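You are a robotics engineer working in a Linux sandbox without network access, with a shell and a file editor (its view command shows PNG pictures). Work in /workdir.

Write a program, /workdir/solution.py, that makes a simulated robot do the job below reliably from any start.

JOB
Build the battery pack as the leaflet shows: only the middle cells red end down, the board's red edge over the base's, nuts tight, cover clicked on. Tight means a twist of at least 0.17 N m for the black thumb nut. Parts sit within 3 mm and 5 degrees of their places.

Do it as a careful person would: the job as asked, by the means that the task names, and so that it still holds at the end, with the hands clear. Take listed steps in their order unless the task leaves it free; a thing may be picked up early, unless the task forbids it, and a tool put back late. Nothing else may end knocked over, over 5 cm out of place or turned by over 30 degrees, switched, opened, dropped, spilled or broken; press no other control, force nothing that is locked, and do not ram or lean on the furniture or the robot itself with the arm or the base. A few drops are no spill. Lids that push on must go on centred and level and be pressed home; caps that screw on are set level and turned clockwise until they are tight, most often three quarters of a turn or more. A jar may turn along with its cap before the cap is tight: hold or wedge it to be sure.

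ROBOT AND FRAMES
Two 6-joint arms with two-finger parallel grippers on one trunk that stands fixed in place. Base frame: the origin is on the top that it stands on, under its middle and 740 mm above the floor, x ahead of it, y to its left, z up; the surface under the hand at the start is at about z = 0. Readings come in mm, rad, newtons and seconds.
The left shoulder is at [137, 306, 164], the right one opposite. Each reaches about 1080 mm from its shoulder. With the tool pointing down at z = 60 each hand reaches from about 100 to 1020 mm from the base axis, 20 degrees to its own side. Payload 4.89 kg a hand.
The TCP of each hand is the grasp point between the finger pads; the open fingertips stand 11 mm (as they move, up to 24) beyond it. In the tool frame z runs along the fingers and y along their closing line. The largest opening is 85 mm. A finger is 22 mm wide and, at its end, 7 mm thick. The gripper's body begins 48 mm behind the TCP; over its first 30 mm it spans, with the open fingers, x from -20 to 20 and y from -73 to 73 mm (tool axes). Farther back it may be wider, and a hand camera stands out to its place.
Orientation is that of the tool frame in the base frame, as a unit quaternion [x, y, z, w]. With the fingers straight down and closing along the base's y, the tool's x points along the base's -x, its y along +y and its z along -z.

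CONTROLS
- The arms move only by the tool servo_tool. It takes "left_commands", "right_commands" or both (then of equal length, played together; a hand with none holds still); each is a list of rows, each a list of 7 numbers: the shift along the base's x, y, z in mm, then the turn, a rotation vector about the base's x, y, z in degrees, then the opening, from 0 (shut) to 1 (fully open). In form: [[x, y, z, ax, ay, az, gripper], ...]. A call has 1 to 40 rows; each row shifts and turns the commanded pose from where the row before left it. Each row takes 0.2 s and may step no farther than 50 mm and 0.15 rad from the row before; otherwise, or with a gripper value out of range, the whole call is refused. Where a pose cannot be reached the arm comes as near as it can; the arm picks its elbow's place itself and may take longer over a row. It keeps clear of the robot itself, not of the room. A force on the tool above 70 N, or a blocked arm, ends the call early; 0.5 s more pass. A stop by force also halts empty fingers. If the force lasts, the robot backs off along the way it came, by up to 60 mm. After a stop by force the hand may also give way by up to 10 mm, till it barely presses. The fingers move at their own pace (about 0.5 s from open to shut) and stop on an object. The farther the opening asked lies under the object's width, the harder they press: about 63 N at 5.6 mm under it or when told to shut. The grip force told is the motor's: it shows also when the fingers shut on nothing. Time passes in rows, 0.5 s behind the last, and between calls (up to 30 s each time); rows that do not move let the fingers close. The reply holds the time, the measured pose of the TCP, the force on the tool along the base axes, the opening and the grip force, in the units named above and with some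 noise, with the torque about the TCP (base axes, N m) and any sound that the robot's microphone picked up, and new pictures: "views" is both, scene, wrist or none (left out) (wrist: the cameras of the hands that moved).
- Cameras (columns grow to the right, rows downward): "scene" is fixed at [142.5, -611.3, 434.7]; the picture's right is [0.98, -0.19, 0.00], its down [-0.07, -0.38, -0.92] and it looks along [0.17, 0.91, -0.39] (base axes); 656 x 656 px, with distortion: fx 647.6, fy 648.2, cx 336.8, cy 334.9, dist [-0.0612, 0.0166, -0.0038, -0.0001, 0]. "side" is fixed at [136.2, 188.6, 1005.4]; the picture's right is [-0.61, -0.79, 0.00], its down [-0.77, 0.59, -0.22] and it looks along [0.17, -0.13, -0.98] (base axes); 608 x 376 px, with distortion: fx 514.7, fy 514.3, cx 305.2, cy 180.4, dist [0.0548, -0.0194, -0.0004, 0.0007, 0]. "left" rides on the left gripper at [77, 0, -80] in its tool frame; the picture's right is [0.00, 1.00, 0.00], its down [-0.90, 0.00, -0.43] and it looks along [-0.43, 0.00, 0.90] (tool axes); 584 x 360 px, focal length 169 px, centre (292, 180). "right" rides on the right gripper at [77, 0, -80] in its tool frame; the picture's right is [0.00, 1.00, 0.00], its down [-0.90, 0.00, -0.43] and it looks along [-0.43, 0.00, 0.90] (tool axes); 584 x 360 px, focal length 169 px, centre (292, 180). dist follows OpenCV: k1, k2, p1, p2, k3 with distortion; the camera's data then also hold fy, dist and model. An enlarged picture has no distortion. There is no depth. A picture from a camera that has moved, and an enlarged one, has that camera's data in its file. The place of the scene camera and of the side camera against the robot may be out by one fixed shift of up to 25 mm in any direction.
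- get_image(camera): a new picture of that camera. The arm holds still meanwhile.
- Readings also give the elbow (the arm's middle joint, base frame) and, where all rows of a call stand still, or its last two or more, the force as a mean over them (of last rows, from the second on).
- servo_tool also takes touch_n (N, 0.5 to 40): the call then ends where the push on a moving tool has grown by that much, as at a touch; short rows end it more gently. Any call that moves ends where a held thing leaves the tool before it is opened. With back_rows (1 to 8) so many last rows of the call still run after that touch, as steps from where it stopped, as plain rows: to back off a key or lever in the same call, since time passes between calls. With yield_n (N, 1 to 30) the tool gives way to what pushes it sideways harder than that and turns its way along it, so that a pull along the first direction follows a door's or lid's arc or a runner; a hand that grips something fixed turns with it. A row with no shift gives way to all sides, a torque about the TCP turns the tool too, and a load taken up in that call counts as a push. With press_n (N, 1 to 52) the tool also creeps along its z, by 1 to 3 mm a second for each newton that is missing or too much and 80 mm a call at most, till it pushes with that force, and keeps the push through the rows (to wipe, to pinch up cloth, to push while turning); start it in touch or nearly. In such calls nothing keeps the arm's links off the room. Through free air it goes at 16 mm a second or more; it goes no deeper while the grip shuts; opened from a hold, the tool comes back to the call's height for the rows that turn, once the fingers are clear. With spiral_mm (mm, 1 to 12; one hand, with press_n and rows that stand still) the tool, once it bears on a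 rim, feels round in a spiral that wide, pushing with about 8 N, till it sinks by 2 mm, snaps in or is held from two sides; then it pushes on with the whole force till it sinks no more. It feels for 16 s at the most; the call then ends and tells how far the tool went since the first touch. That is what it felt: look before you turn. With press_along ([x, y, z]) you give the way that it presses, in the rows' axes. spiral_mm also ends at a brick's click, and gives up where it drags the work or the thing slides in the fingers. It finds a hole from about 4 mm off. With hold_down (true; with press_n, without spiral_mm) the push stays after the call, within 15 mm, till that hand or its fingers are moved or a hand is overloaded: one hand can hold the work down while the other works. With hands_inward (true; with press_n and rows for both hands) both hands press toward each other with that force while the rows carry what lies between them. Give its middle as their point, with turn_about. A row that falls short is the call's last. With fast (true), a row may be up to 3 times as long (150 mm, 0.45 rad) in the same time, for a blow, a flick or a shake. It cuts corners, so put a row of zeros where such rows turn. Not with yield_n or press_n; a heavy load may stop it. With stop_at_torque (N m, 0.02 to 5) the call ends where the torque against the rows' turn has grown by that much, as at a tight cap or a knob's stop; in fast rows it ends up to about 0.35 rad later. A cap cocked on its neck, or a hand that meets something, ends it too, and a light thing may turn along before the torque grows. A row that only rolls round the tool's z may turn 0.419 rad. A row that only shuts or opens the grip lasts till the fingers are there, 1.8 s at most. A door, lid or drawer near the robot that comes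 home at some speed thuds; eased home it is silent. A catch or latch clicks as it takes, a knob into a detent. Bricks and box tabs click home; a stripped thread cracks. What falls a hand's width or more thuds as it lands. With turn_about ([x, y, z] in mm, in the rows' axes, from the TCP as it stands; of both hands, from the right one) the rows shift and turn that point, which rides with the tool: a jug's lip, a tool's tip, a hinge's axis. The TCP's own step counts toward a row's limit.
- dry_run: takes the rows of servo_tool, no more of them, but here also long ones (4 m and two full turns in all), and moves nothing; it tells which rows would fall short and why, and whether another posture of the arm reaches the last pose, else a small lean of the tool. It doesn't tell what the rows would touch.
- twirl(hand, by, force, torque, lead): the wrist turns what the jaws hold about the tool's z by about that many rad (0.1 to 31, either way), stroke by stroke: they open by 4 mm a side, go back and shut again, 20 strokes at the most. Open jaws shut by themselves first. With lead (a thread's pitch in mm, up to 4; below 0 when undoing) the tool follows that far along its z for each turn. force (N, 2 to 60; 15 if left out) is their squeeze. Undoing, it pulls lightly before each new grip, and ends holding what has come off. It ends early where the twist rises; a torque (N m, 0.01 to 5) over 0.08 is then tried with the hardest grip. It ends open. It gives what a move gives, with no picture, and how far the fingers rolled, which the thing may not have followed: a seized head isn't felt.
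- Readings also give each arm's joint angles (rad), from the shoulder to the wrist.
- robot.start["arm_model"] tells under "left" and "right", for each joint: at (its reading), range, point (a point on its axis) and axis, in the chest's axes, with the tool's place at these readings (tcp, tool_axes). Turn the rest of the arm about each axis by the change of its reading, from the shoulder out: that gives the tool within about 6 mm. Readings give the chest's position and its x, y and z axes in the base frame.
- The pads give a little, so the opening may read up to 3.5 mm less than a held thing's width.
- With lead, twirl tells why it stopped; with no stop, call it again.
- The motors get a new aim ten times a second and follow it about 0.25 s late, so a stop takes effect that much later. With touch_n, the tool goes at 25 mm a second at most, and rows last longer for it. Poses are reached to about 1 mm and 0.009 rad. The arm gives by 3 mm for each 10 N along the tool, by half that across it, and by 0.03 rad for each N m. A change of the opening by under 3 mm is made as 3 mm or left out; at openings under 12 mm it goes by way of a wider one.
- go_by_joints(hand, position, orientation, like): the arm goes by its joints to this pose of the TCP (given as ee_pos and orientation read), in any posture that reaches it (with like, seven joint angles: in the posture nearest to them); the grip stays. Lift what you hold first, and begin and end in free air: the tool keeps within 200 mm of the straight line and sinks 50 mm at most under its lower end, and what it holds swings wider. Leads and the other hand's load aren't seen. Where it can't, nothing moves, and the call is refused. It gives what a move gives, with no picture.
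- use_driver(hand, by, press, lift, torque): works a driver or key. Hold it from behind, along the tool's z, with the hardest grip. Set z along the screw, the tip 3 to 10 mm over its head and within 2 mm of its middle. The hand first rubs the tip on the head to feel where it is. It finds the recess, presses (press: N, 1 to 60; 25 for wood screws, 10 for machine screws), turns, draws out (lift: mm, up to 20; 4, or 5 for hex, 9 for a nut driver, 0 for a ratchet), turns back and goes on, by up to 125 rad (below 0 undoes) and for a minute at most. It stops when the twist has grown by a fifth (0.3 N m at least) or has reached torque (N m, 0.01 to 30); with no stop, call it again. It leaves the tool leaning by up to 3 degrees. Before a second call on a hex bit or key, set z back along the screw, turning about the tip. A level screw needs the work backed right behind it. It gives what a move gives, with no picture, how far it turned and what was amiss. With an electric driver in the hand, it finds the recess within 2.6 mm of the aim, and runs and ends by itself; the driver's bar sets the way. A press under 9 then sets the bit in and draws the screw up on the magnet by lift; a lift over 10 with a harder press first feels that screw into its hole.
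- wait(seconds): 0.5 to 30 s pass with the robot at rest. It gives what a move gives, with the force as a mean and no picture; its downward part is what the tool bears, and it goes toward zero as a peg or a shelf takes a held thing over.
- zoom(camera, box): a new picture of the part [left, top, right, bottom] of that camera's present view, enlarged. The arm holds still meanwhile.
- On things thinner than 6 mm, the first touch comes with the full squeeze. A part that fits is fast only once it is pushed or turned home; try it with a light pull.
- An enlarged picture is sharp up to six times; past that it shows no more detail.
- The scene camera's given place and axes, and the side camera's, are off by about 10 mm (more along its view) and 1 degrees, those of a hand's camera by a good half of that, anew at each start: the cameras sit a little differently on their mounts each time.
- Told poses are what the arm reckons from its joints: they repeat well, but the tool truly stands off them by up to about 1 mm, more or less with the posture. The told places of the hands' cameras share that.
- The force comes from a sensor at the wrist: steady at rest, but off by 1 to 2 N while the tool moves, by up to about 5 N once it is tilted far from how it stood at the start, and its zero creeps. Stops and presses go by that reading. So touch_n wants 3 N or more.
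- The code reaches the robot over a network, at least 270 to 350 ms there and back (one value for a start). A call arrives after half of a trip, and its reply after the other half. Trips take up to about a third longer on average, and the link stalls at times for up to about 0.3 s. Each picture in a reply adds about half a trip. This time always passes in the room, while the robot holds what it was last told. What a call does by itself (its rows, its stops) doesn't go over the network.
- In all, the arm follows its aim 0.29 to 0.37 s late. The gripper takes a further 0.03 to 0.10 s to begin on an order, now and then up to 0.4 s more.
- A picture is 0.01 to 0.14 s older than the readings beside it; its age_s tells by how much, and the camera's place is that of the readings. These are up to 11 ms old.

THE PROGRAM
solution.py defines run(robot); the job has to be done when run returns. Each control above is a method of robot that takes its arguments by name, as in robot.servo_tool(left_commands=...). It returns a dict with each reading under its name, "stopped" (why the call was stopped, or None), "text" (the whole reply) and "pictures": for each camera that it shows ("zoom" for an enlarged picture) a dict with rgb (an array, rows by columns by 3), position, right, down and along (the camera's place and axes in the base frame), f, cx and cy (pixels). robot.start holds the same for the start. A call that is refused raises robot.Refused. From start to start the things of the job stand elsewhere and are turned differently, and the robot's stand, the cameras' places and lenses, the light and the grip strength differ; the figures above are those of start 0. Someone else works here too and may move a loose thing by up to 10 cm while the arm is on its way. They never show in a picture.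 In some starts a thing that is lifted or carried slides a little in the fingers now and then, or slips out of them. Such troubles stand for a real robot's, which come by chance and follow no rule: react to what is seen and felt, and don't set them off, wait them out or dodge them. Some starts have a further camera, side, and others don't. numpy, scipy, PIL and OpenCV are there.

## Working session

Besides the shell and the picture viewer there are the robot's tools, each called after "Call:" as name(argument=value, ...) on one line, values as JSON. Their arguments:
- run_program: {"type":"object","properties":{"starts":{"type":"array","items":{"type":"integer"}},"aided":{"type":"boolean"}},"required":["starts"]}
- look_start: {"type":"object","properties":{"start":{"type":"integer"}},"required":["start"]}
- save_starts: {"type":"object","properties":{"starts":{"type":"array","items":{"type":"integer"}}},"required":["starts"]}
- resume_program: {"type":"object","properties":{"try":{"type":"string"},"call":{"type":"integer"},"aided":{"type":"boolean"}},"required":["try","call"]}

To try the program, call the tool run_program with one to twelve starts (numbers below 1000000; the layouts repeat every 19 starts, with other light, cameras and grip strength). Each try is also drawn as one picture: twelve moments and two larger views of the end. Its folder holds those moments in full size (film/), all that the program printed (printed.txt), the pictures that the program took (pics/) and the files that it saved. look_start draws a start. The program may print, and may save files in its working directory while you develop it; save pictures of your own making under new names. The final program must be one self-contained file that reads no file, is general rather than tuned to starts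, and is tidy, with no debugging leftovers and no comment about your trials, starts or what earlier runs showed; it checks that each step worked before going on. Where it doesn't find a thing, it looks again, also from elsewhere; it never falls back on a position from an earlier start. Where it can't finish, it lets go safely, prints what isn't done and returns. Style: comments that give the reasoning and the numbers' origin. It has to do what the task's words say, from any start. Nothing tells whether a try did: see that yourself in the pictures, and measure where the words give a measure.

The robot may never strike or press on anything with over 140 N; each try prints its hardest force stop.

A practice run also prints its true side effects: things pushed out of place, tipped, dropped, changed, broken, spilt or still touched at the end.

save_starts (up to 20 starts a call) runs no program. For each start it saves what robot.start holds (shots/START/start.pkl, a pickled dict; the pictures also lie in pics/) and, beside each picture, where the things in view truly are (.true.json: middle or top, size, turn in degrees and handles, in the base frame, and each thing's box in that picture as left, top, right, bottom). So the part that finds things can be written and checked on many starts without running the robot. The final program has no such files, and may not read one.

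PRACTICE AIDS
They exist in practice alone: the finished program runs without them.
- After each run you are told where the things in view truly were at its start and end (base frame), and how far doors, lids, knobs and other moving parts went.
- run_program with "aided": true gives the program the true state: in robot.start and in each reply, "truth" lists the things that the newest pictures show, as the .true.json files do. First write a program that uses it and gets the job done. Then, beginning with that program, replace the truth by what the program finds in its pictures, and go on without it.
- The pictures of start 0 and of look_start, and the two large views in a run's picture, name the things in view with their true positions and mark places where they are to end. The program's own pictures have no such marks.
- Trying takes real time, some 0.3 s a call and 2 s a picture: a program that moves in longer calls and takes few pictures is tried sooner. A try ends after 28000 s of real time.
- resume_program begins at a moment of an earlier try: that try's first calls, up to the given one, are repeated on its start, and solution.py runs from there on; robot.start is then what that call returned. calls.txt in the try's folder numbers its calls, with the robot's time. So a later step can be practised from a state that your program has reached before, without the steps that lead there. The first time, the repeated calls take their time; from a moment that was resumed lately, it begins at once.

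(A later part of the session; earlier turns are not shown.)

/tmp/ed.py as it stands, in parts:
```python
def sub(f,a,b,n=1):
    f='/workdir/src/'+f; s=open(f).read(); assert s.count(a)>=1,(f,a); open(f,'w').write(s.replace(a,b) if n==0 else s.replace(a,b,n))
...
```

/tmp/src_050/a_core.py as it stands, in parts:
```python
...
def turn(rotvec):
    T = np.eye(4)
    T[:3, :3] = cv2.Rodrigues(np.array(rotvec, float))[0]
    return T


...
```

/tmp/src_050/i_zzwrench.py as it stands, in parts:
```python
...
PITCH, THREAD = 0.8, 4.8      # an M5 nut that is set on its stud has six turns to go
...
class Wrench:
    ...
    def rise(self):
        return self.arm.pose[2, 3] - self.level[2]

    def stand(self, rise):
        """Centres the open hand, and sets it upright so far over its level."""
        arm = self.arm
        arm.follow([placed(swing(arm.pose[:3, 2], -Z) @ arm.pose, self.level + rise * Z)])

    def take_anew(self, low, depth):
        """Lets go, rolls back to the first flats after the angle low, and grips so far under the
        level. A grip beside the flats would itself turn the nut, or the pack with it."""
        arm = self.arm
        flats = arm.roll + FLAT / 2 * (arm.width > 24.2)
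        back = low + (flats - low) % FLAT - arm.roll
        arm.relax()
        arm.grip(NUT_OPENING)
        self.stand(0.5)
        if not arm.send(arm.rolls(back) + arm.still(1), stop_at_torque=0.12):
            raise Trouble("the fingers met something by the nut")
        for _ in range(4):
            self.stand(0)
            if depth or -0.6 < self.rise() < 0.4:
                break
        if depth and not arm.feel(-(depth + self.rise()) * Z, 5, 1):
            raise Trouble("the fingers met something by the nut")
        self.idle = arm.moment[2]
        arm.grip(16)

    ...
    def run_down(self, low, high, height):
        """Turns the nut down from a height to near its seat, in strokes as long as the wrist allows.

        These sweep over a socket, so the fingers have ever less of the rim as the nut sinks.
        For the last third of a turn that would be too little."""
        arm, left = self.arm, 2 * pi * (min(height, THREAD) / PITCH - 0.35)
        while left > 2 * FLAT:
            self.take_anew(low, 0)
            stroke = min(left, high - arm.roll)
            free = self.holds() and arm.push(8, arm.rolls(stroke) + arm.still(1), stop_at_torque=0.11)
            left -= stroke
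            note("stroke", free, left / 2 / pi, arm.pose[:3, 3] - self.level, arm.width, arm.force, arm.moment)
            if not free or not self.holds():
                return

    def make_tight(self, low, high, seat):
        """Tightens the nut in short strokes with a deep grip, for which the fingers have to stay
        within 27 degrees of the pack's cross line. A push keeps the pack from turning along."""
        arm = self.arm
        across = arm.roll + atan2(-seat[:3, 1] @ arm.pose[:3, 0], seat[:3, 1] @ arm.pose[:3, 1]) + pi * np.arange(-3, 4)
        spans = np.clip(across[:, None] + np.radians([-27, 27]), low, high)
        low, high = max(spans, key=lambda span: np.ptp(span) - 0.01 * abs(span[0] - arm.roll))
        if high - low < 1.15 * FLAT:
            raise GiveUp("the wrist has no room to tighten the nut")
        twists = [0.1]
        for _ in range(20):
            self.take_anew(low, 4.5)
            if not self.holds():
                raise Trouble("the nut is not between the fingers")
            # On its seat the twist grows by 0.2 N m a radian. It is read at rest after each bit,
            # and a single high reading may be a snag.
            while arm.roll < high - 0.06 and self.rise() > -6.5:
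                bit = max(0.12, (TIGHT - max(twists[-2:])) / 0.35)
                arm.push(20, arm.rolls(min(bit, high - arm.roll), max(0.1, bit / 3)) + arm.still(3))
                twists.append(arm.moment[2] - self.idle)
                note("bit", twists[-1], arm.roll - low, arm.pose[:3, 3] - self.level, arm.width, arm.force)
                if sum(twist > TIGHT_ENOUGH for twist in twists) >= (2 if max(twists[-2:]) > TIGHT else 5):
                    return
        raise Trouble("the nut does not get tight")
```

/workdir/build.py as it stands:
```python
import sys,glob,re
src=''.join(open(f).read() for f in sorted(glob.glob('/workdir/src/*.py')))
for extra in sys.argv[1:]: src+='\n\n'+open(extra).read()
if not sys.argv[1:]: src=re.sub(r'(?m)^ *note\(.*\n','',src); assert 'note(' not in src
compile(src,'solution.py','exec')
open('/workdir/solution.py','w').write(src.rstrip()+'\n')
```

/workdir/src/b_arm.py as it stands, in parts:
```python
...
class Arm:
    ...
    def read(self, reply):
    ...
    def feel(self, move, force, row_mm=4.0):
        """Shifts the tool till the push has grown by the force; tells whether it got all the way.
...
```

```bash
cd /workdir && cat > /tmp/a.py <<'E'
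exec(open('/tmp/ed.py').read())
sub('i_zzwrench.py','''    def take_anew(self, low, depth):
        """Lets go, rolls back to the first flats after the angle low, and grips so far under the
        level. A grip beside the flats would itself turn the nut, or the pack with it."""
        arm = self.arm
''','''    def take_anew(self, low, rise):
        """Lets go, rolls back to the first flats after the angle low, and grips so far over the
        level. A grip beside the flats would itself turn the nut, or the pack with it."""
        arm, over = self.arm, max(rise, 0)
''')
sub('i_zzwrench.py','''        self.stand(0.5)
''','''        self.stand(over + 0.7)
''')
sub('i_zzwrench.py','''            self.stand(0)
            if depth or -0.6 < self.rise() < 0.4:
                break
        if depth and not arm.feel(-(depth + self.rise()) * Z, 5, 1):''','''            self.stand(over)
            if rise < 0 or -0.6 < self.rise() - rise < 0.4:
                break
        if rise < 0 and not arm.feel((rise - self.rise()) * Z, 5, 1):''')
sub('i_zzwrench.py','''        These sweep over a socket, so the fingers have ever less of the rim as the nut sinks.
        For the last third of a turn that would be too little."""''','''        These sweep over a socket, and would lever the loose board up if they caught it. So the
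        fingers take little more than the top 3 mm of the rim, and leave the last third of a turn."""''')
sub('i_zzwrench.py','''            self.take_anew(low, 0)
''','''            self.take_anew(low, np.clip(left / (2 * pi) * PITCH - 0.4, 0.3, 2.5))
''')
sub('i_zzwrench.py','self.take_anew(low, 4.5)','self.take_anew(low, -4.5)')
E
python - < /tmp/a.py; python build.py exp/devrun.py; echo '{"keep":0}' > cfg.json; grep -n "keep" exp/devrun.py
```

```text
23:            keep = [l for l in r['text'].split('\n') if not l.startswith(('left_', 'right_', 'chest', 'time_s')) and 'joints allow' not in l or l.startswith(tuple(side + x for x in ('_ee_pos', '_wrist_f', '_moment', '_grip_w')))]
24:            print(s.n, f'{s.t:.0f}s w{time.time() - T00:.0f}', name, a, '=>', ' | '.join(keep) if name != 'zoom' else '', file=LOG, flush=True)
38:            if CFG.get('keep'): pickle.dump(dict(rgb=p.rgb, f=p.f, centre=p.centre, told=p.told, tool=p.tool, err=p.arm.camera_error, cast=p.arm.cast, width=p.arm.width, before=A, after=B), open(name + '.pkl', 'wb'))
```

Call:
run_program(starts=[218,219,220,221,222,223,233,236])

```text
start 218: the program ran to its end; ended at 2180 s after 1246 calls; force stops 0; side effects: none; picture: runs/059_start218/film.png
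truly, at the start (base frame, mm): battery pack base middle [216.0, 135.0, 44.0], turned 102.0 degrees; cell holder middle [54.0, 175.0, 9.0], turned 33.0 degrees; cell holder middle [262.0, 313.0, 9.0], turned 75.0 degrees; teal cell middle [293.0, -102.0, 38.0], turned 88.0 degrees; teal cell middle [295.0, -60.0, 38.0], turned 158.0 degrees; teal cell middle [171.0, -190.0, 32.0], turned -11.0 degrees; teal cell middle [341.0, -61.0, 38.0], turned -62.0 degrees; teal cell middle [337.0, -145.0, 38.0], turned 8.0 degrees; teal cell middle [339.0, -103.0, 38.0], turned 78.0 degrees; blue spacer middle [369.0, -206.0, 15.0], turned -177.0 degrees; blue spacer middle [200.0, -37.0, 15.0], turned -21.0 degrees; green contact board middle [433.0, -97.0, 21.0], turned -101.0 degrees; black thumb nut middle [362.0, 202.0, 8.0], turned -72.0 degrees; black thumb nut middle [347.0, 104.0, 8.0], turned 126.0 degrees; yellow blade fuse middle [233.0, -132.0, 3.0], turned 156.0 degrees; purple balance module middle [149.0, -50.0, 7.0], turned -38.0 degrees
truly, at the end (base frame, mm): battery pack base middle [214.0, 139.0, 44.0], turned 99.0 degrees; cell holder middle [215.0, 139.0, 70.0], turned 100.0 degrees; cell holder middle [214.0, 138.0, 23.0], turned 100.0 degrees; teal cell middle [201.0, 112.0, 46.0], turned 99.0 degrees; teal cell middle [231.0, 142.0, 46.0], turned 134.0 degrees; teal cell middle [236.0, 118.0, 46.0], turned -14.0 degrees; teal cell middle [227.0, 165.0, 46.0], turned -114.0 degrees; teal cell middle [197.0, 136.0, 46.0], turned -3.0 degrees; teal cell middle [193.0, 159.0, 46.0], turned 66.0 degrees; blue spacer middle [207.0, 185.0, 46.0], turned -170.0 degrees; blue spacer middle [222.0, 92.0, 46.0], turned -13.0 degrees; green contact board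 middle [215.0, 139.0, 86.0], turned 100.0 degrees; black thumb nut middle [207.0, 185.0, 89.0], turned -140.0 degrees; black thumb nut middle [222.0, 92.0, 89.0], turned 59.0 degrees; yellow blade fuse middle [212.0, 155.0, 95.0], turned 100.0 degrees; purple balance module middle [217.0, 123.0, 96.0], turned -80.0 degrees
Trouble: the holder is not where it was.
Trouble: the right arm did not get through: stopped in row 5 (right hand): the held thing left the tool; the commanded pose is now the measured one.
Trouble: the cell has slipped out.
Trouble: the right arm did not get through: stopped in row 6 (right hand): the held thing left the tool; the commanded pose is now the measured one.
Trouble: the board has slipped out.
BUILT
calls 1246 sim 2180 wall 3220

start 219: the program ran to its end; ended at 1878 s after 1080 calls; force stops 0; side effects: none; picture: runs/059_start219/film.png
truly, at the start (base frame, mm): battery pack base middle [233.0, 75.0, 44.0], turned -90.0 degrees; cell holder middle [73.0, 256.0, 9.0], turned -3.0 degrees; cell holder middle [216.0, 230.0, 9.0], turned -59.0 degrees; teal cell middle [181.0, -94.0, 38.0], turned 98.0 degrees; teal cell middle [175.0, -52.0, 38.0], turned 168.0 degrees; teal cell middle [285.0, -141.0, 32.0], turned -173.0 degrees; teal cell middle [256.0, -45.0, 32.0], turned 1.0 degrees; teal cell middle [232.0, -129.0, 38.0], turned 18.0 degrees; teal cell middle [227.0, -87.0, 38.0], turned 88.0 degrees; blue spacer middle [138.0, 122.0, 15.0], turned -173.0 degrees; blue spacer middle [366.0, 80.0, 15.0], turned -61.0 degrees; green contact board middle [423.0, -167.0, 7.0], turned -96.0 degrees; black thumb nut middle [321.0, 138.0, 8.0], turned 16.0 degrees; black thumb nut middle [328.0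, 203.0, 8.0], turned 172.0 degrees; yellow blade fuse middle [94.0, 63.0, 3.0], turned -142.0 degrees; purple balance module middle [445.0, -67.0, 7.0], turned -28.0 degrees
truly, at the end (base frame, mm): battery pack base middle [232.0, 76.0, 44.0], turned -92.0 degrees; cell holder middle [232.0, 77.0, 70.0], turned -92.0 degrees; cell holder middle [232.0, 77.0, 23.0], turned -92.0 degrees; teal cell middle [214.0, 54.0, 46.0], turned 109.0 degrees; teal cell middle [250.0, 77.0, 46.0], turned 175.0 degrees; teal cell middle [251.0, 100.0, 46.0], turned -163.0 degrees; teal cell middle [249.0, 53.0, 46.0], turned 13.0 degrees; teal cell middle [215.0, 77.0, 46.0], turned -8.0 degrees; teal cell middle [216.0, 101.0, 46.0], turned 77.0 degrees; blue spacer middle [231.0, 30.0, 46.0], turned -160.0 degrees; blue spacer middle [234.0, 124.0, 46.0], turned -60.0 degrees; green contact board middle [232.0, 76.0, 86.0], turned -92.0 degrees; black thumb nut middle [234.0, 123.0, 89.0], turned -100.0 degrees; black thumb nut middle [231.0, 29.0, 89.0], turned 146.0 degrees; yellow blade fuse middle [231.0, 60.0, 96.0], turned -92.0 degrees; purple balance module middle [233.0, 92.0, 96.0], turned 88.0 degrees
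Trouble: the cover has slipped out.
Trouble: the right arm did not get through: stopped in row 4 (right hand): the held thing left the tool; the commanded pose is now the measured one.
BUILT
calls 1080 sim 1877 wall 2784

start 220: the program ran to its end; ended at 3267 s after 1564 calls; force stops 0; side effects: pack rest is still touched; picture: runs/059_start220/film.png
truly, at the start (base frame, mm): battery pack base middle [234.0, 222.0, 44.0], turned -92.0 degrees; cell holder middle [46.0, 235.0, 9.0], turned 175.0 degrees; cell holder middle [296.0, 422.0, 9.0], turned -74.0 degrees; teal cell middle [220.0, 50.0, 38.0], turned 90.0 degrees; teal cell middle [220.0, 92.0, 38.0], turned 160.0 degrees; teal cell middle [125.0, -8.0, 32.0], turned -147.0 degrees; teal cell middle [397.0, 230.0, 32.0], turned 50.0 degrees; teal cell middle [266.0, 8.0, 38.0], turned 10.0 degrees; teal cell middle [266.0, 50.0, 38.0], turned 80.0 degrees; blue spacer middle [353.0, 229.0, 15.0], turned 5.0 degrees; blue spacer middle [151.0, 210.0, 15.0], turned -94.0 degrees; green contact board middle [378.0, -14.0, 18.0], turned 166.0 degrees; black thumb nut middle [345.0, 279.0, 8.0], turned 151.0 degrees; black thumb nut middle [447.0, 273.0, 8.0], turned -112.0 degrees; yellow blade fuse middle [418.0, 100.0, 3.0], turned 34.0 degrees; purple balance module middle [69.0, 122.0, 7.0], turned 162.0 degrees
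truly, at the end (base frame, mm): battery pack base middle [233.0, 223.0, 44.0], turned -93.0 degrees; cell holder middle [233.0, 223.0, 23.0], turned 87.0 degrees; cell holder middle [233.0, 223.0, 70.0], turned 87.0 degrees; teal cell middle [252.0, 246.0, 46.0], turned 124.0 degrees; teal cell middle [216.0, 224.0, 46.0], turned 144.0 degrees; teal cell middle [249.0, 198.0, 46.0], turned 154.0 degrees; teal cell middle [217.0, 248.0, 46.0], turned 53.0 degrees; teal cell middle [250.0, 222.0, 46.0], turned 8.0 degrees; teal cell middle [214.0, 200.0, 46.0], turned 98.0 degrees; blue spacer middle [235.0, 270.0, 46.0], turned 5.0 degrees; blue spacer middle [230.0, 176.0, 46.0], turned -94.0 degrees; green contact board middle [233.0, 224.0, 86.0], turned -94.0 degrees; black thumb nut middle [230.0, 176.0, 89.0], turned 100.0 degrees; black thumb nut middle [236.0, 270.0, 89.0], turned 176.0 degrees; yellow blade fuse middle [232.0, 208.0, 95.0], turned -94.0 degrees; purple balance module middle [370.0, 28.0, 7.0], turned -59.0 degrees
Trouble: the right arm did not get through: stopped in row 5 (right hand): the held thing left the tool; the commanded pose is now the measured one.
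Trouble: the cover has slipped out.
Trouble: the fuse is not where it was.
Trouble: the module had to be drawn out of a corner.
Trouble: the left arm did not get through: stopped in row 18 (left hand): the held thing left the tool; the commanded pose is now the measured one.
Trouble: the module has slipped out.
Trouble: the module is not free to be taken.
Trouble: the module is not free to be taken.
Trouble: the module is not free to be taken.
Trouble: the module is not free to be taken.
Trouble: the module is not free to be taken.
Trouble: the module is not free to be taken.
Trouble: the module is not free to be taken.
Trouble: the module is not free to be taken.
Traceback (most recent call last):
  File "solution.py", line 2929, in run
    b.persist(b.attempt, step); save(b, f's{len(b.done):02d}')
    ~~~~~~~~~^^^^^^^^^^^^^^^^^
  File "solution.py", line 2832, in persist
    raise GiveUp("too many troubles in a row")
<run_path>.GiveUp: too many troubles in a row

calls 1564 sim 3267 wall 4038

start 221: the program ran to its end; ended at 1817 s after 1098 calls; force stops 0; side effects: none; picture: runs/059_start221/film.png
truly, at the start (base frame, mm): battery pack base middle [232.0, 101.0, 44.0], turned 89.0 degrees; cell holder middle [71.0, 200.0, 9.0], turned 112.0 degrees; cell holder middle [235.0, 303.0, 9.0], turned -90.0 degrees; teal cell middle [220.0, -50.0, 38.0], turned 90.0 degrees; teal cell middle [220.0, -8.0, 38.0], turned 160.0 degrees; teal cell middle [78.0, -2.0, 32.0], turned -146.0 degrees; teal cell middle [266.0, -8.0, 38.0], turned -60.0 degrees; teal cell middle [266.0, -92.0, 38.0], turned 10.0 degrees; teal cell middle [266.0, -50.0, 38.0], turned 80.0 degrees; blue spacer middle [156.0, 150.0, 15.0], turned -57.0 degrees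; blue spacer middle [141.0, 29.0, 15.0], turned 53.0 degrees; green contact board middle [400.0, -4.0, 17.0], turned -1.0 degrees; black thumb nut middle [427.0, 82.0, 8.0], turned 103.0 degrees; black thumb nut middle [311.0, 175.0, 8.0], turned 41.0 degrees; yellow blade fuse middle [330.0, 245.0, 3.0], turned -87.0 degrees; purple balance module middle [371.0, -146.0, 7.0], turned 106.0 degrees
truly, at the end (base frame, mm): battery pack base middle [232.0, 101.0, 44.0], turned 89.0 degrees; cell holder middle [232.0, 101.0, 70.0], turned 89.0 degrees; cell holder middle [232.0, 101.0, 23.0], turned -91.0 degrees; teal cell middle [250.0, 125.0, 46.0], turned 80.0 degrees; teal cell middle [215.0, 102.0, 46.0], turned 166.0 degrees; teal cell middle [215.0, 126.0, 46.0], turned -150.0 degrees; teal cell middle [249.0, 77.0, 46.0], turned -52.0 degrees; teal cell middle [249.0, 101.0, 46.0], turned -32.0 degrees; teal cell middle [214.0, 77.0, 46.0], turned 129.0 degrees; blue spacer middle [231.0, 54.0, 46.0], turned -75.0 degrees; blue spacer middle [233.0, 148.0, 46.0], turned 92.0 degrees; green contact board middle [233.0, 101.0, 86.0], turned 89.0 degrees; black thumb nut middle [233.0, 148.0, 89.0], turned 89.0 degrees; black thumb nut middle [231.0, 54.0, 89.0], turned 10.0 degrees; yellow blade fuse middle [233.0, 117.0, 95.0], turned -91.0 degrees; purple balance module middle [232.0, 85.0, 96.0], turned -91.0 degrees
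BUILT
calls 1098 sim 1817 wall 2603

start 222: the program ran to its end; ended at 1901 s after 1074 calls; force stops 0; side effects: none; picture: runs/059_start222/film.png
truly, at the start (base frame, mm): battery pack base middle [218.0, 52.0, 44.0], turned -3.0 degrees; cell holder middle [175.0, 196.0, 9.0], turned 112.0 degrees; cell holder middle [315.0, 253.0, 9.0], turned -116.0 degrees; teal cell middle [267.0, -183.0, 38.0], turned 83.0 degrees; teal cell middle [272.0, -141.0, 38.0], turned 153.0 degrees; teal cell middle [125.0, -89.0, 32.0], turned 151.0 degrees; teal cell middle [361.0, -86.0, 32.0], turned -78.0 degrees; teal cell middle [307.0, -230.0, 38.0], turned 3.0 degrees; teal cell middle [313.0, -189.0, 38.0], turned 73.0 degrees; blue spacer middle [251.0, -90.0, 15.0], turned -166.0 degrees; blue spacer middle [288.0, -59.0, 15.0], turned -81.0 degrees; green contact board middle [451.0, -189.0, 17.0], turned -149.0 degrees; black thumb nut middle [444.0, 107.0, 8.0], turned 85.0 degrees; black thumb nut middle [425.0, 16.0, 8.0], turned -158.0 degrees; yellow blade fuse middle [414.0, -89.0, 3.0], turned 146.0 degrees; purple balance module middle [314.0, 139.0, 7.0], turned -117.0 degrees
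truly, at the end (base frame, mm): battery pack base middle [258.0, 59.0, 44.0], turned -27.0 degrees; cell holder middle [258.0, 58.0, 23.0], turned 153.0 degrees; cell holder middle [258.0, 58.0, 70.0], turned 153.0 degrees; teal cell middle [287.0, 63.0, 46.0], turned 72.0 degrees; teal cell middle [266.0, 74.0, 46.0], turned 179.0 degrees; teal cell middle [229.0, 54.0, 46.0], turned 155.0 degrees; teal cell middle [244.0, 85.0, 46.0], turned -38.0 degrees; teal cell middle [250.0, 43.0, 46.0], turned -48.0 degrees; teal cell middle [271.0, 32.0, 46.0], turned 76.0 degrees; blue spacer middle [300.0, 38.0, 46.0], turned -142.0 degrees; blue spacer middle [216.0, 80.0, 46.0], turned -85.0 degrees; green contact board middle [258.0, 58.0, 86.0], turned -27.0 degrees; black thumb nut middle [300.0, 38.0, 89.0], turned 22.0 degrees; black thumb nut middle [216.0, 80.0, 89.0], turned 173.0 degrees; yellow blade fuse middle [272.0, 51.0, 95.0], turned -27.0 degrees; purple balance module middle [243.0, 65.0, 96.0], turned 153.0 degrees
Trouble: the module does not snap home.
Trouble: the module does not snap home.
BUILT
calls 1074 sim 1901 wall 2934

start 223: the program ran to its end; ended at 1749 s after 988 calls; force stops 0; side effects: none; picture: runs/059_start223/film.png
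truly, at the start (base frame, mm): battery pack base middle [246.0, -31.0, 44.0], turned -178.0 degrees; cell holder middle [143.0, 89.0, 9.0], turned -53.0 degrees; cell holder middle [290.0, 121.0, 9.0], turned -138.0 degrees; teal cell middle [266.0, -209.0, 38.0], turned 102.0 degrees; teal cell middle [258.0, -168.0, 38.0], turned 172.0 degrees; teal cell middle [133.0, -185.0, 32.0], turned 91.0 degrees; teal cell middle [303.0, -158.0, 38.0], turned -48.0 degrees; teal cell middle [320.0, -240.0, 38.0], turned 22.0 degrees; teal cell middle [312.0, -199.0, 38.0], turned 92.0 degrees; blue spacer middle [178.0, -190.0, 15.0], turned 104.0 degrees; blue spacer middle [348.0, -10.0, 15.0], turned 38.0 degrees; green contact board middle [405.0, -231.0, 21.0], turned -80.0 degrees; black thumb nut middle [404.0, 292.0, 8.0], turned -169.0 degrees; black thumb nut middle [390.0, 137.0, 8.0], turned -119.0 degrees; yellow blade fuse middle [484.0, -170.0, 3.0], turned -73.0 degrees; purple balance module middle [151.0, -311.0, 7.0], turned -163.0 degrees
truly, at the end (base frame, mm): battery pack base middle [248.0, -32.0, 44.0], turned 179.0 degrees; cell holder middle [248.0, -32.0, 23.0], turned -1.0 degrees; cell holder middle [248.0, -32.0, 70.0], turned 179.0 degrees; teal cell middle [224.0, -14.0, 46.0], turned 105.0 degrees; teal cell middle [247.0, -50.0, 46.0], turned -170.0 degrees; teal cell middle [272.0, -15.0, 46.0], turned 99.0 degrees; teal cell middle [271.0, -50.0, 46.0], turned -20.0 degrees; teal cell middle [248.0, -15.0, 46.0], turned -20.0 degrees; teal cell middle [223.0, -49.0, 46.0], turned 101.0 degrees; blue spacer middle [295.0, -33.0, 46.0], turned 112.0 degrees; blue spacer middle [201.0, -31.0, 46.0], turned 63.0 degrees; green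 contact board middle [248.0, -32.0, 86.0], turned 179.0 degrees; black thumb nut middle [295.0, -33.0, 89.0], turned 92.0 degrees; black thumb nut middle [201.0, -32.0, 89.0], turned 157.0 degrees; yellow blade fuse middle [232.0, -32.0, 95.0], turned -1.0 degrees; purple balance module middle [264.0, -32.0, 96.0], turned -1.0 degrees
BUILT
calls 988 sim 1749 wall 2648

start 233: the program ran to its end; ended at 1941 s after 1114 calls; force stops 0; side effects: none; picture: runs/059_start233/film.png
truly, at the start (base frame, mm): battery pack base middle [173.0, 218.0, 44.0], turned 46.0 degrees; cell holder middle [233.0, 414.0, 9.0], turned 65.0 degrees; cell holder middle [363.0, 395.0, 9.0], turned -90.0 degrees; teal cell middle [270.0, 50.0, 38.0], turned 90.0 degrees; teal cell middle [270.0, 92.0, 38.0], turned 160.0 degrees; teal cell middle [188.0, 36.0, 32.0], turned 144.0 degrees; teal cell middle [316.0, 92.0, 38.0], turned -60.0 degrees; teal cell middle [316.0, 8.0, 38.0], turned 10.0 degrees; teal cell middle [316.0, 50.0, 38.0], turned 80.0 degrees; blue spacer middle [308.0, 378.0, 15.0], turned 87.0 degrees; blue spacer middle [363.0, -48.0, 15.0], turned 160.0 degrees; green contact board middle [406.0, 67.0, 21.0], turned -78.0 degrees; black thumb nut middle [307.0, 154.0, 8.0], turned -77.0 degrees; black thumb nut middle [368.0, 243.0, 8.0], turned 67.0 degrees; yellow blade fuse middle [492.0, 133.0, 3.0], turned 17.0 degrees; purple balance module middle [132.0, 89.0, 7.0], turned 80.0 degrees
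truly, at the end (base frame, mm): battery pack base middle [201.0, 250.0, 44.0], turned 44.0 degrees; cell holder middle [201.0, 249.0, 23.0], turned 44.0 degrees; cell holder middle [201.0, 249.0, 70.0], turned -136.0 degrees; teal cell middle [230.0, 253.0, 46.0], turned 102.0 degrees; teal cell middle [213.0, 237.0, 46.0], turned 100.0 degrees; teal cell middle [196.0, 221.0, 46.0], turned 143.0 degrees; teal cell middle [206.0, 279.0, 46.0], turned -87.0 degrees; teal cell middle [189.0, 262.0, 46.0], turned 35.0 degrees; teal cell middle [172.0, 246.0, 46.0], turned 76.0 degrees; blue spacer middle [235.0, 282.0, 46.0], turned 150.0 degrees; blue spacer middle [167.0, 217.0, 46.0], turned 58.0 degrees; green contact board middle [201.0, 250.0, 86.0], turned 43.0 degrees; black thumb nut middle [235.0, 282.0, 89.0], turned -129.0 degrees; black thumb nut middle [167.0, 217.0, 89.0], turned 12.0 degrees; yellow blade fuse middle [213.0, 261.0, 95.0], turned -137.0 degrees; purple balance module middle [189.0, 239.0, 96.0], turned -137.0 degrees
Trouble: the right arm did not get through: stopped in row 4 (right hand): the held thing left the tool; the commanded pose is now the measured one.
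Trouble: the cell has slipped out.
BUILT
calls 1114 sim 1940 wall 2762

start 236: the program ran to its end; ended at 1783 s after 1023 calls; force stops 0; side effects: none; picture: runs/059_start236/film.png
truly, at the start (base frame, mm): battery pack base middle [205.0, 2.0, 44.0], turned -177.0 degrees; cell holder middle [291.0, 170.0, 9.0], turned -90.0 degrees; cell holder middle [378.0, 113.0, 9.0], turned 98.0 degrees; teal cell middle [270.0, -200.0, 38.0], turned 90.0 degrees; teal cell middle [270.0, -158.0, 38.0], turned 160.0 degrees; teal cell middle [265.0, -290.0, 32.0], turned 160.0 degrees; teal cell middle [334.0, -26.0, 32.0], turned 180.0 degrees; teal cell middle [316.0, -242.0, 38.0], turned 10.0 degrees; teal cell middle [316.0, -200.0, 38.0], turned 80.0 degrees; blue spacer middle [121.0, 139.0, 15.0], turned -143.0 degrees; blue spacer middle [306.0, 52.0, 15.0], turned -99.0 degrees; green contact board middle [426.0, -186.0, 17.0], turned 10.0 degrees; black thumb nut middle [433.0, 15.0, 8.0], turned -111.0 degrees; black thumb nut middle [376.0, -26.0, 8.0], turned 91.0 degrees; yellow blade fuse middle [478.0, -316.0, 3.0], turned 92.0 degrees; purple balance module middle [118.0, -72.0, 7.0], turned 65.0 degrees
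truly, at the end (base frame, mm): battery pack base middle [205.0, 2.0, 44.0], turned -179.0 degrees; cell holder middle [206.0, 2.0, 23.0], turned -179.0 degrees; cell holder middle [206.0, 3.0, 70.0], turned 1.0 degrees; teal cell middle [182.0, 20.0, 46.0], turned 100.0 degrees; teal cell middle [206.0, -15.0, 46.0], turned -158.0 degrees; teal cell middle [229.0, 20.0, 46.0], turned 162.0 degrees; teal cell middle [230.0, -15.0, 46.0], turned -169.0 degrees; teal cell middle [205.0, 20.0, 46.0], turned -23.0 degrees; teal cell middle [182.0, -15.0, 46.0], turned 91.0 degrees; blue spacer middle [252.0, 3.0, 46.0], turned -142.0 degrees; blue spacer middle [158.0, 2.0, 46.0], turned -86.0 degrees; green contact board middle [206.0, 2.0, 86.0], turned -179.0 degrees; black thumb nut middle [252.0, 3.0, 89.0], turned -170.0 degrees; black thumb nut middle [158.0, 2.0, 89.0], turned 16.0 degrees; yellow blade fuse middle [190.0, 2.0, 95.0], turned 1.0 degrees; purple balance module middle [222.0, 3.0, 96.0], turned 1.0 degrees
BUILT
calls 1023 sim 1783 wall 2723
```

```bash
cd /workdir && sed -n '/CHECKPOINT s14/,$p' runs/059_start220/notes.txt | cut -c1-150 | head -90
```

```text
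1011 CHECKPOINT s14
1019 1810s w2569 chosen module left 1 25 2 2.50 [0. 0. 0.] 2 2.50
1024 1830s w2581 TROUBLE the module had to be drawn out of a corner
1056 1877s w2620 suspect module 1.94 0.00 at [ 65.8 122.1   7.2] d [0.01 0.04 0.19] r [-0.27  1.77 -0.17]
1056 1877s w2620 found module 0.00 0.00 at [ 65.8 122.1   7. ] d [-0.26 -1.76  0.  ] r [-0.    0.    0.59]
1064 1957s w2732 chosen module left 1 55 46 11.50 [0. 0. 0.] 36 6.50
1067 1971s w2740 sight module 0.99 1.00 at [ 65.1 122.8   7. ] d [-0.67  0.66 -0.03] r [ 0.    0.01 -0.23]
1071 1977s w2745 sight module 0.99 1.00 at [ 64.9 122.7   6.9] d [-0.17 -0.07 -0.03] r [-0.01  0.02  0.06]
1074 1985s w2749 gripped module 25.90 0.00 at [-10.5   0.4  13. ] d [ 0.11  0.4  -0.87] r [ 0.34  0.16 -0.43]
1080 2004s w2766 in hand module0.82 0.82 1.00 at [359.4 273.4  62.2] d [ 0.26 -0.5   0.52] r [ 0.03  3.   -0.01]
1087 2018s w2776 sight module 0.86 1.00 at [360.  273.1   9.6] d [-0.48  0.09 -0.11] r [ 0.03  0.04 -0.18]
1106 2049s w2814 chosen module left 2 135 46 11.50 [0. 0. 0.] 36 5.60
1108 2052s w2816 sight module 0.77 1.00 at [360.2 272.5   9.5] d [ 0.19 -0.63 -0.09] r [ 0.07  0.12 -0.07]
1111 2056s w2819 sight module 0.81 1.00 at [360.5 273.3   9.6] d [0.29 0.76 0.06] r [-0.01 -0.09 -0.45]
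1114 2062s w2822 gripped module 25.90 0.00 at [-7.2 -0.7 21.9] d [-0.95 -0.66 -0.61] r [-0.12 -0.05  0.09]
1118 2071s w2829 TROUBLE the left arm did not get through: stopped in row 18 (left hand): the held thing left the tool; the commanded pose is now the 
1150 2117s w2866 suspect module 2.09 0.00 at [372.2  23.7   7.2] d [-0.02  0.19  0.21] r [-0.08  0.16  0.11]
1150 2117s w2866 found module 0.00 0.00 at [372.2  23.7   7. ] d [-48.21 -56.46  -7.  ] r [ -36.14  105.42 -105.37]
1168 2160s w2910 chosen module left 2 135 46 11.20 [0. 0. 0.] 36 6.50
1170 2166s w2913 sight module 0.84 1.00 at [371.6  23.9   7. ] d [-0.58  0.17 -0.02] r [-0.09 -0.04  0.52]
1173 2170s w2916 sight module 0.92 1.00 at [371.9  23.5   7. ] d [ 0.33 -0.42 -0.01] r [ 0.12 -0.   -0.03]
1174 2174s w2918 TROUBLE the module is not free to be taken
1206 2218s w2956 suspect module 2.14 0.00 at [372.2  23.6   7. ] d [ 0.36  0.01 -0.01] r [-0.45 -0.32  0.46]
1206 2218s w2956 found module 0.00 0.00 at [372.2  23.6   7. ] d [0.23 0.14 0.03] r [-0.03  0.04  0.01]
1233 2275s w3006 chosen module right 2 135 46 11.20 [0. 0. 0.] 36 6.50
1235 2282s w3010 sight module 0.63 1.00 at [372.   23.9   7. ] d [-0.12  0.29  0.  ] r [-0.04  0.06 -3.5 ]
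1239 2288s w3013 sight module 0.92 1.00 at [372.3  24.6   7. ] d [0.3  0.67 0.01] r [ 0.01 -0.02  3.44]
1240 2291s w3015 TROUBLE the module is not free to be taken
1272 2336s w3051 suspect module 2.08 0.00 at [372.7  25.1   6.8] d [ 0.03  0.   -0.22] r [ 1.1   0.13 -0.07]
1272 2336s w3051 found module 0.00 0.00 at [372.7  25.1   7. ] d [ 0.35  0.56 -0.01] r [ 0.03 -0.05  0.2 ]
1293 2437s w3174 chosen module right 1 0 46 5.30 [0. 0. 0.] 36 6.50
1295 2444s w3178 sight module 0.91 1.00 at [372.1  25.5   7. ] d [-0.56  0.42 -0.03] r [-0.07  0.02 -0.34]
1298 2449s w3181 sight module 0.98 1.00 at [372.   25.3   6.9] d [-0.11 -0.23 -0.06] r [-0.04  0.    0.1 ]
1299 2452s w3183 TROUBLE the module is not free to be taken
1331 2498s w3218 suspect module 2.20 0.00 at [372.9  25.3   6.9] d [ 0.25  0.14 -0.12] r [ 0.52 -1.48 -0.03]
1331 2498s w3218 found module 0.00 0.00 at [372.9  25.3   7. ] d [ 0.84 -0.04  0.09] r [ 0.11 -0.02  0.71]
1350 2601s w3339 chosen module right 1 0 46 5.40 [0. 0. 0.] 36 6.50
1352 2606s w3342 sight module 0.95 1.00 at [372.5  24.8   7. ] d [-0.38 -0.47 -0.01] r [-0.02 -0.32 -0.33]
1355 2610s w3344 sight module 0.98 1.00 at [372.5  25.    7. ] d [ 0.04  0.15 -0.01] r [-0.17  0.11 -0.23]
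1356 2614s w3345 TROUBLE the module is not free to be taken
1388 2658s w3380 suspect module 2.17 0.00 at [372.7  25.3   7.1] d [0.16 0.29 0.06] r [ 0.   -1.    0.42]
1388 2658s w3380 found module 0.00 0.00 at [372.7  25.3   7. ] d [0.16 0.33 0.02] r [0.19 0.22 0.55]
1405 2756s w3498 chosen module right 1 20 46 7.00 [0. 0. 0.] 36 6.50
1407 2763s w3502 sight module 0.88 1.00 at [372.5  25.4   7. ] d [-0.2   0.15  0.01] r [ 0.17  0.11 -0.68]
1410 2767s w3505 sight module 0.97 1.00 at [372.3  25.3   7. ] d [-0.19 -0.09 -0.05] r [-0.08 -0.16  0.04]
1411 2770s w3506 TROUBLE the module is not free to be taken
1443 2816s w3542 suspect module 2.24 0.00 at [372.7  25.2   6.7] d [-0.01  0.08 -0.28] r [ 0.1  -0.78  0.34]
1443 2816s w3542 found module 0.00 0.00 at [372.7  25.2   7. ] d [ 0.4  -0.11  0.04] r [-0.08  0.05  0.47]
1458 2920s w3674 chosen module right 1 20 46 7.00 [0. 0. 0.] 36 6.50
1460 2926s w3677 sight module 0.97 1.00 at [372.5  24.8   7. ] d [-0.22 -0.38 -0.03] r [-0.09 -0.21 -0.34]
1463 2930s w3680 sight module 0.94 1.00 at [372.5  24.8   7. ] d [ 0.05 -0.    0.02] r [ 0.2   0.22 -0.03]
1464 2934s w3682 TROUBLE the module is not free to be taken
1496 2978s w3718 suspect module 2.10 0.00 at [372.8  25.2   7.1] d [0.37 0.05 0.14] r [-0.49 -1.21 -0.03]
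1496 2978s w3718 found module 0.00 0.00 at [372.8  25.2   7. ] d [0.32 0.31 0.01] r [-0.11 -0.    0.19]
1509 3094s w3864 chosen module right 1 20 46 3.50 [0. 0. 0.] 36 6.50
1511 3099s w3867 sight module 0.97 1.00 at [372.1  24.7   7. ] d [-0.75 -0.4   0.  ] r [-0.06  0.   -0.24]
1514 3103s w3870 sight module 0.94 1.00 at [371.9  24.7   7. ] d [-0.16 -0.07 -0.02] r [-0.01 -0.06 -0.11]
1515 3106s w3871 TROUBLE the module is not free to be taken
1547 3151s w3906 suspect module 2.19 0.00 at [372.7  25.2   6.6] d [ 0.12  0.08 -0.4 ] r [ 0.51 -1.15  0.16]
1547 3151s w3906 found module 0.00 0.00 at [372.7  25.2   7. ] d [0.8  0.5  0.02] r [0.07 0.06 0.68]
1558 3252s w4031 chosen module right 1 20 46 3.60 [0. 0. 0.] 36 6.50
1560 3259s w4034 sight module 0.94 1.00 at [372.4  25.4   6.9] d [-0.34  0.26 -0.05] r [-0.05 -0.   -0.63]
1563 3264s w4037 sight module 0.97 0.98 at [372.1  25.6   7. ] d [-0.26  0.16  0.02] r [-0.02  0.03  0.22]
1564 3267s w4039 TROUBLE the module is not free to be taken
```

View /workdir/runs/059_start220/film.png

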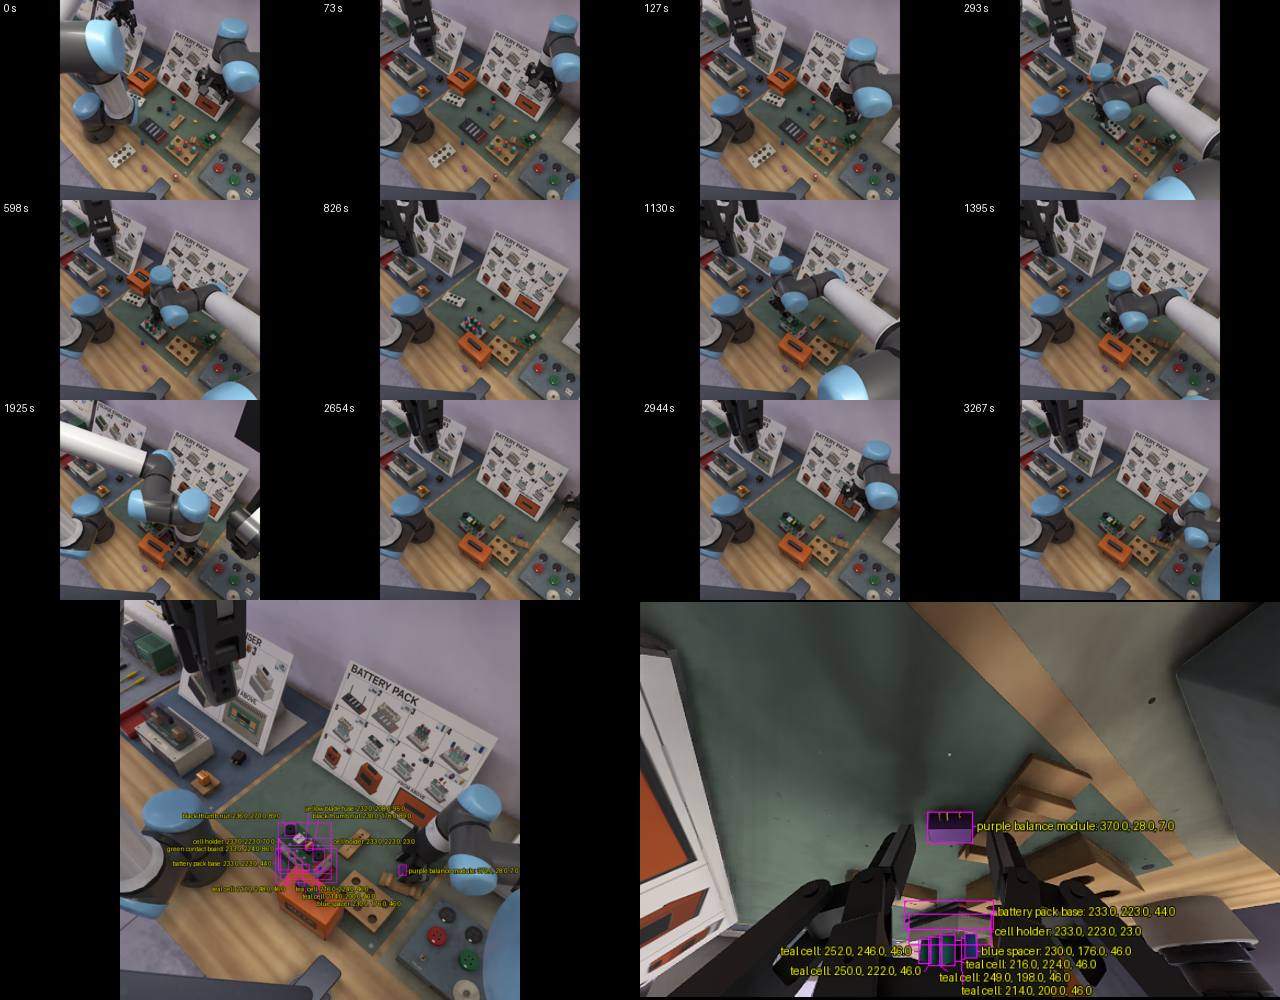

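```bash
cd /workdir && sed -n '/^def edge_heights/,$p' src/g_find.py; sed -n '/^class Bench/,/def route/p' src/h_plan.py; sed -n '/def stance/,/def hidden/p' src/h_plan.py; grep -n "_MARGINS =\|^WIDE_ROUND\|^CLOSE_ROUND\|^SURVEY\|SEARCH_HEIGHT =\|^HUB\|^ELSEWHERE" src/*.py; sed -n '/^def hiding/,/^def /p' src/*.py
```

```text
def edge_heights(pictures, heights, step):
    """For each pixel of each picture, the number of the height at which the pictures' edges
    agree best when they are laid on a level plane, and how well they agree there."""
    levels = [np.float16(np.log((picture.smooth + 25) / 100)) for picture in pictures]
    best = np.zeros((len(pictures), *PICTURE_SIZE[::-1]), np.float32)
    layer = np.zeros(best.shape, np.uint8)
    grid = tuple((BENCH_SIZE / step).astype(int))
    for number, z in enumerate(heights):
        total, views = np.zeros((*grid, 6), np.float32), np.zeros(grid, np.float32)
        for picture, level in zip(pictures, levels):
            laid = on_grid(picture, np.float32(level), z, step, np.nan)
            left, top, width, height = cv2.boundingRect(np.uint8(np.isfinite(laid[..., 0])))
            if min(width, height) > 3:
                window = np.s_[top:top + height, left:left + width]
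                slopes = np.dstack([cv2.Sobel(laid[window], -1, *order, scale=1 / 8) for order in ((1, 0), (0, 1))])
                strength = np.sqrt(np.einsum("ijk,ijk->ij", slopes, slopes) + 0.06 ** 2)
                total[window] += np.nan_to_num(slopes / strength[..., None])
                views[window] += np.isfinite(strength)
        agreement = np.sqrt(np.einsum("ijk,ijk->ij", total, total)) / (views + 2) * np.float32(1 - z / 2000)
        for i, picture in enumerate(pictures):
            seen = cv2.warpPerspective(agreement, picture.from_plane(z, BENCH_CORNER, step), tuple(PICTURE_SIZE))
            layer[i][seen > best[i]] = number
            best[i] = np.maximum(best[i], seen)
    return layer, best


def strange_edges(picture, parts):
    """The picture's edge pixels that belong to none of the known parts."""
    edges = cv2.Canny(cv2.GaussianBlur(picture.rgb, (0, 0), 1), 25, 50, L2gradient=True)
    for solid in (solid for part in parts for solid in part.solids):
        hull = cv2.convexHull(np.int32(np.clip(picture.project(solid.skin(12)), -3000, 3000)))
        cv2.fillConvexPoly(edges, hull, 0)
        cv2.polylines(edges, [hull], True, 0, 7)
    return edges > 0


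def relief(pictures, parts, step=2.0):
    """Points on the edges of whatever else stands on the bench.

    A point counts if four pictures put an edge there, and their cameras don't stand in one
    line: an edge that runs along such a line would fit at any height."""
    heights = np.r_[np.arange(0, 60, 3.0), np.arange(60, 200, 4.0)]
    layer, agreement = edge_heights(pictures, heights, step)
    eyes = np.array([picture.camera[:3, 3] for picture in pictures])
    voters = np.zeros((len(heights), *(BENCH_SIZE / step).astype(int)), np.uint32)      # a bit for each picture
    cells, points = [], []
    for i, (picture, eye) in enumerate(zip(pictures, eyes)):
        v, u = np.nonzero(strange_edges(picture, parts) & (agreement[i] > 0.45))
        rays = apply(picture.camera, np.c_[(np.c_[u, v] - picture.centre) / picture.f, np.ones(len(u))]) - eye
        points.append(eye + rays * ((heights[layer[i][v, u]] - eye[2]) / rays[:, 2])[:, None])
        place = np.round((points[-1][:, :2] - BENCH_CORNER) / step).astype(int)
        cells.append(np.c_[layer[i][v, u], place])
        for offset in lattice([-1, 0, 1], [0, 1], [0, 1]).astype(int):
            voters[tuple(np.clip(cells[-1] + offset, 0, np.array(voters.shape) - 1).T)] |= np.uint32(1 << i)
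    bits = voters[tuple(np.clip(np.vstack(cells), 0, np.array(voters.shape) - 1).T)]
    groups, group_of = np.unique(bits, return_inverse=True)
    members = (groups[:, None] >> np.arange(len(pictures), dtype=np.uint32)) & np.uint32(1) > 0
    sound = np.array([row.sum() >= 4 and np.linalg.eigvalsh(np.cov(eyes[row, :2].T))[0] > 30 ** 2 for row in members])
    points = np.vstack(points)[sound[group_of]]
    points = np.unique(np.round(points[points[:, 2] > 5] / 3), axis=0) * 3
    for part in parts:
        points = points[part.distance(points) > 4]
    points = points[KDTree(points).query_ball_point(points, 8, return_length=True) >= 6]
    return np.vstack([points[:0], *clusters(points, 15)])


def clusters(points, gap):
    """The groups of points that hang together. Shadows' edges and chance agreements make
    small ones, which belong to nothing."""
    cells, cell_of = np.unique(np.round(points / 6), axis=0, return_inverse=True)
    tree = KDTree(6 * cells)
    count, numbers = connected_components(tree.sparse_distance_matrix(tree, gap, output_type="coo_matrix"))
    groups = (points[numbers[cell_of.ravel()] == number] for number in range(count))
    return [group for group in groups if len(group) > 25]


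def leaflets(points):
    """Points all over the leaflets, of which the relief holds only the lower parts. They face
    the robot, lean back by 30 degrees and are 265 mm high."""
    sheets, slope = [], tan(radians(30))
    for x, y, z in (cluster.T for cluster in clusters(points[points[:, 2] > 70], 25)):
        foot = np.median(x - slope * z)
        on = abs(x - slope * z - foot) < 7
        if on.mean() > 0.55 and z[on].min() < 78 and z[on].max() > 90:
            # The outer ones go on beyond what was surveyed.
            ends = (-700 if y.min() < -400 else y.min() - 8), (800 if y.max() > 450 else y.max() + 14)
            sheet = lattice([foot - 3], np.arange(*ends, 6), np.arange(60, 271, 6))
            sheets.append(sheet + np.outer(slope * sheet[:, 2], X))
    return sheets


class Bench:
    """All that is known of what stands on the bench."""

    def __init__(self):
        self.parts, self.columns = [], KDTree([[0, 0, 0]])
        self.blocked = []      # spots that seemed free but were not

    def set_relief(self, points):
        for solid in ROBOT_BODY:
            points = points[solid.distance(points) > 8]
        # Only edges are seen, so all that lies under one counts as solid.
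        columns = [points[points[:, 2] > z] * [1, 1, 0] + z * Z for z in np.arange(4, 200, 5)]
        self.columns = KDTree(np.unique(np.round(np.vstack([points, *columns, *leaflets(points)]) / 2), axis=0) * 2)

    def was_taken(self, part):
        """Whether something else stood in a part's place when the bench was surveyed."""
        outline = part.skin[part.skin[:, 2] > part.middle[2]]
        return np.mean(self.columns.query(outline)[0] < 5) > 0.6

    def clear_relief(self, part):
        self.columns = KDTree(self.columns.data[part.distance(self.columns.data) > 4])

    def with_parts(self, parts):
        """The bench as it would be with other parts on it."""
        bench = copy(self)
        bench.parts = parts
        return bench

    def distances(self, points, but, reach):
        """For each point, how far it is from anything but the bench top and the given parts."""
        distances = np.minimum(self.columns.query(points, distance_upper_bound=reach)[0], reach)
        solids = [solid for part in self.parts if part not in but for solid in part.solids]
        low, high = points.min(axis=0), points.max(axis=0)
        for solid in solids + ROBOT_BODY:
            size = abs(solid.T[:3, :3]) @ solid.half + reach
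            middle = solid.T[:3, 3]
            if (middle - size < high).all() and (middle + size > low).all():
                near = (abs(points - middle) < size).all(axis=1)
                distances[near] = np.minimum(distances[near], solid.distance(points[near]))
        return distances

    def room(self, points, but=()):
        return self.distances(points, but, AMPLE).min()

    def hidden(self, part, stance):
        """The share of a part that other things hide from the camera, just before it is taken."""
        points, eye = apply(stance.pose, part.kind.skin[::7]), apply(stance.above(15), CAMERA)
        near = [other for other in self.parts if other is not part and norm(other.middle - points[0]) < 150]
        solids = [solid for other in near for solid in other.solids] + ROBOT_BODY
        return np.any([solid.hides(points, eye) for solid in solids], axis=0).mean()

    def arm_room(self, arm, q, but=()):
        """The room round the arm's shoulder, forearm and three wrist housings, taken as balls."""
        tool, (foot, shoulder, elbow, first, second, _), _ = arm.forward(q)
        third = apply(tool, -245 * Z)
        centres = np.array([1.1 * shoulder - 0.1 * foot, (elbow + first) / 2, (elbow + 3 * first) / 4,
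                            first, (first + second) / 2, second, (second + third) / 2, third])
        return (np.minimum(self.distances(centres, but, 90), centres[:, 2]) - [75, 55, 55, 68, 58, 62, 58, 70]).min()

    def route(self, arm, start, q, goal, load=None, but=(), opening=None):
    def stance(self, part, pose, grasp, margins, floor=0):
        """How the hand can stand to take or leave a part at a pose, or None.

        margins: by how much the fingers may open, widest first. floor: the top of what the
        part lies on, if that isn't the bench; the relief may have it up to 7 mm too high."""
        tool = pose @ grasp.T
        if (tool[2, 2] > 0.1 or abs(tool[2, 1]) > 0.77
                or apply(tool, hand_skin(grasp.width, 7))[:, 2].min() < floor + 0.3):
            return None
        play, opening = 0.5, None
        for margin in margins:
            wide = min(grasp.width + margin, FULL_OPENING)
            hand = apply(tool, hand_skin(wide, 2.5))
            room = self.room(hand[hand[:, 2] > floor + 7] if floor else hand, [part])
            if min(room, margin / 2) > play:
                play, opening = min(room, margin / 2), wide
            if room > margin / 2 or room < -margin / 2 - 2:
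                break
        if opening is None:
            return None
        # The way out leads straight up, or from under the trunk's plate first to the side.
        hand, ahead = apply(tool, hand_skin(opening, 7)), unit(tool[:3, 2] * [1, 1, 0])
        load = apply(pose, part.kind.skin[::3])
        gaps = [(solid, points, least) for solid in ROBOT_BODY
                for points, least in ((hand, 2), (load, min(2, solid.distance(load).min() - 0.5)))]
        for rise, aside in ((0, 0 * Z), (6, -45 * ahead), (20, 45 * ahead)):
            shifts = [rise * Z, rise * Z + aside / 2, *(aside + (rise + more) * Z for more in (0, 30, 60))]
            if all(solid.distance(points + move).min() > least for solid, points, least in gaps for move in shifts):
                if not rise or all(self.room(hand + move) > 1 for move in shifts):
                    return Stance(pose, grasp, opening, play + room / 10, rise * Z + aside)
        return None

    def free_spots(self, part, count=6):
        """Places in the middle of the bench with the most room round them."""
        spots = lattice(np.arange(150, 440, 10), np.arange(-270, 280, 10), [6])
        room, best = self.distances(spots, [part], 150), []
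        room = np.minimum(room, self.distances(spots + 90 * Z, [part], 150))
        for spot in self.blocked + part.stopovers:
            room = np.minimum(room, norm((spots - spot)[:, :2], axis=1) - 30)
        for _ in range(count):
            best.append(spots[room.argmax()] * [1, 1, 0])
            room[norm(spots - best[-1], axis=1) < 70] = -1
        return best


class Stance:
    """The hand at a part: the part's pose, the grasp, the fingers' opening, the play that
    this leaves, and the shift by which the hand first leaves."""

    def __init__(self, pose, grasp, opening, play, aside):
        self.pose, self.grasp, self.opening, self.play, self.aside = pose, grasp, opening, play, aside

    @property
    def tool(self):
        return self.pose @ self.grasp.T

    def above(self, height):
        return shift(*self.aside + height * way_up(self.tool)) @ self.tool


src/h_plan.py:118:HUB = np.array([330, 200, 0])      # over the middle of the bench, on an arm's own side
src/i_work.py:6:SURVEY = {"left": [(450, 460), (450, 330), (450, 190), (320, 210), (320, 380)],
src/i_work.py:9:ELSEWHERE = (-35, 55), 75      # a second survey is shifted so, and turned by so many degrees
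src/i_work.py:10:CLEAR_HEIGHT, SURVEY_HEIGHT, SEARCH_HEIGHT = 330, 270, 220
src/i_work.py:11:SURVEY_BOX = [110, 0, 475, 225]      # the part of the picture that the open fingers leave free
src/i_work.py:12:WIDE_ROUND = (30, 0), (-40, -90), (100, -90), (100, 90), (-40, 90)
src/i_work.py:13:CLOSE_ROUND = (-70, 110), (110, 150), (70, 0), (110, -150), (-70, -110)
src/i_work.py:15:PICK_MARGINS, RELEASE_MARGINS = (20, 12, 7), (10, 6, 3.5)
def hiding(kind, T):
    x, y, _ = T[:3, 3]
    return [block((x - 25, x + 25), (y - 25, y + 25), (0, RACK_TOP))] if racked(kind, T) else []


def paint_support(pictures, kind, poses):
```

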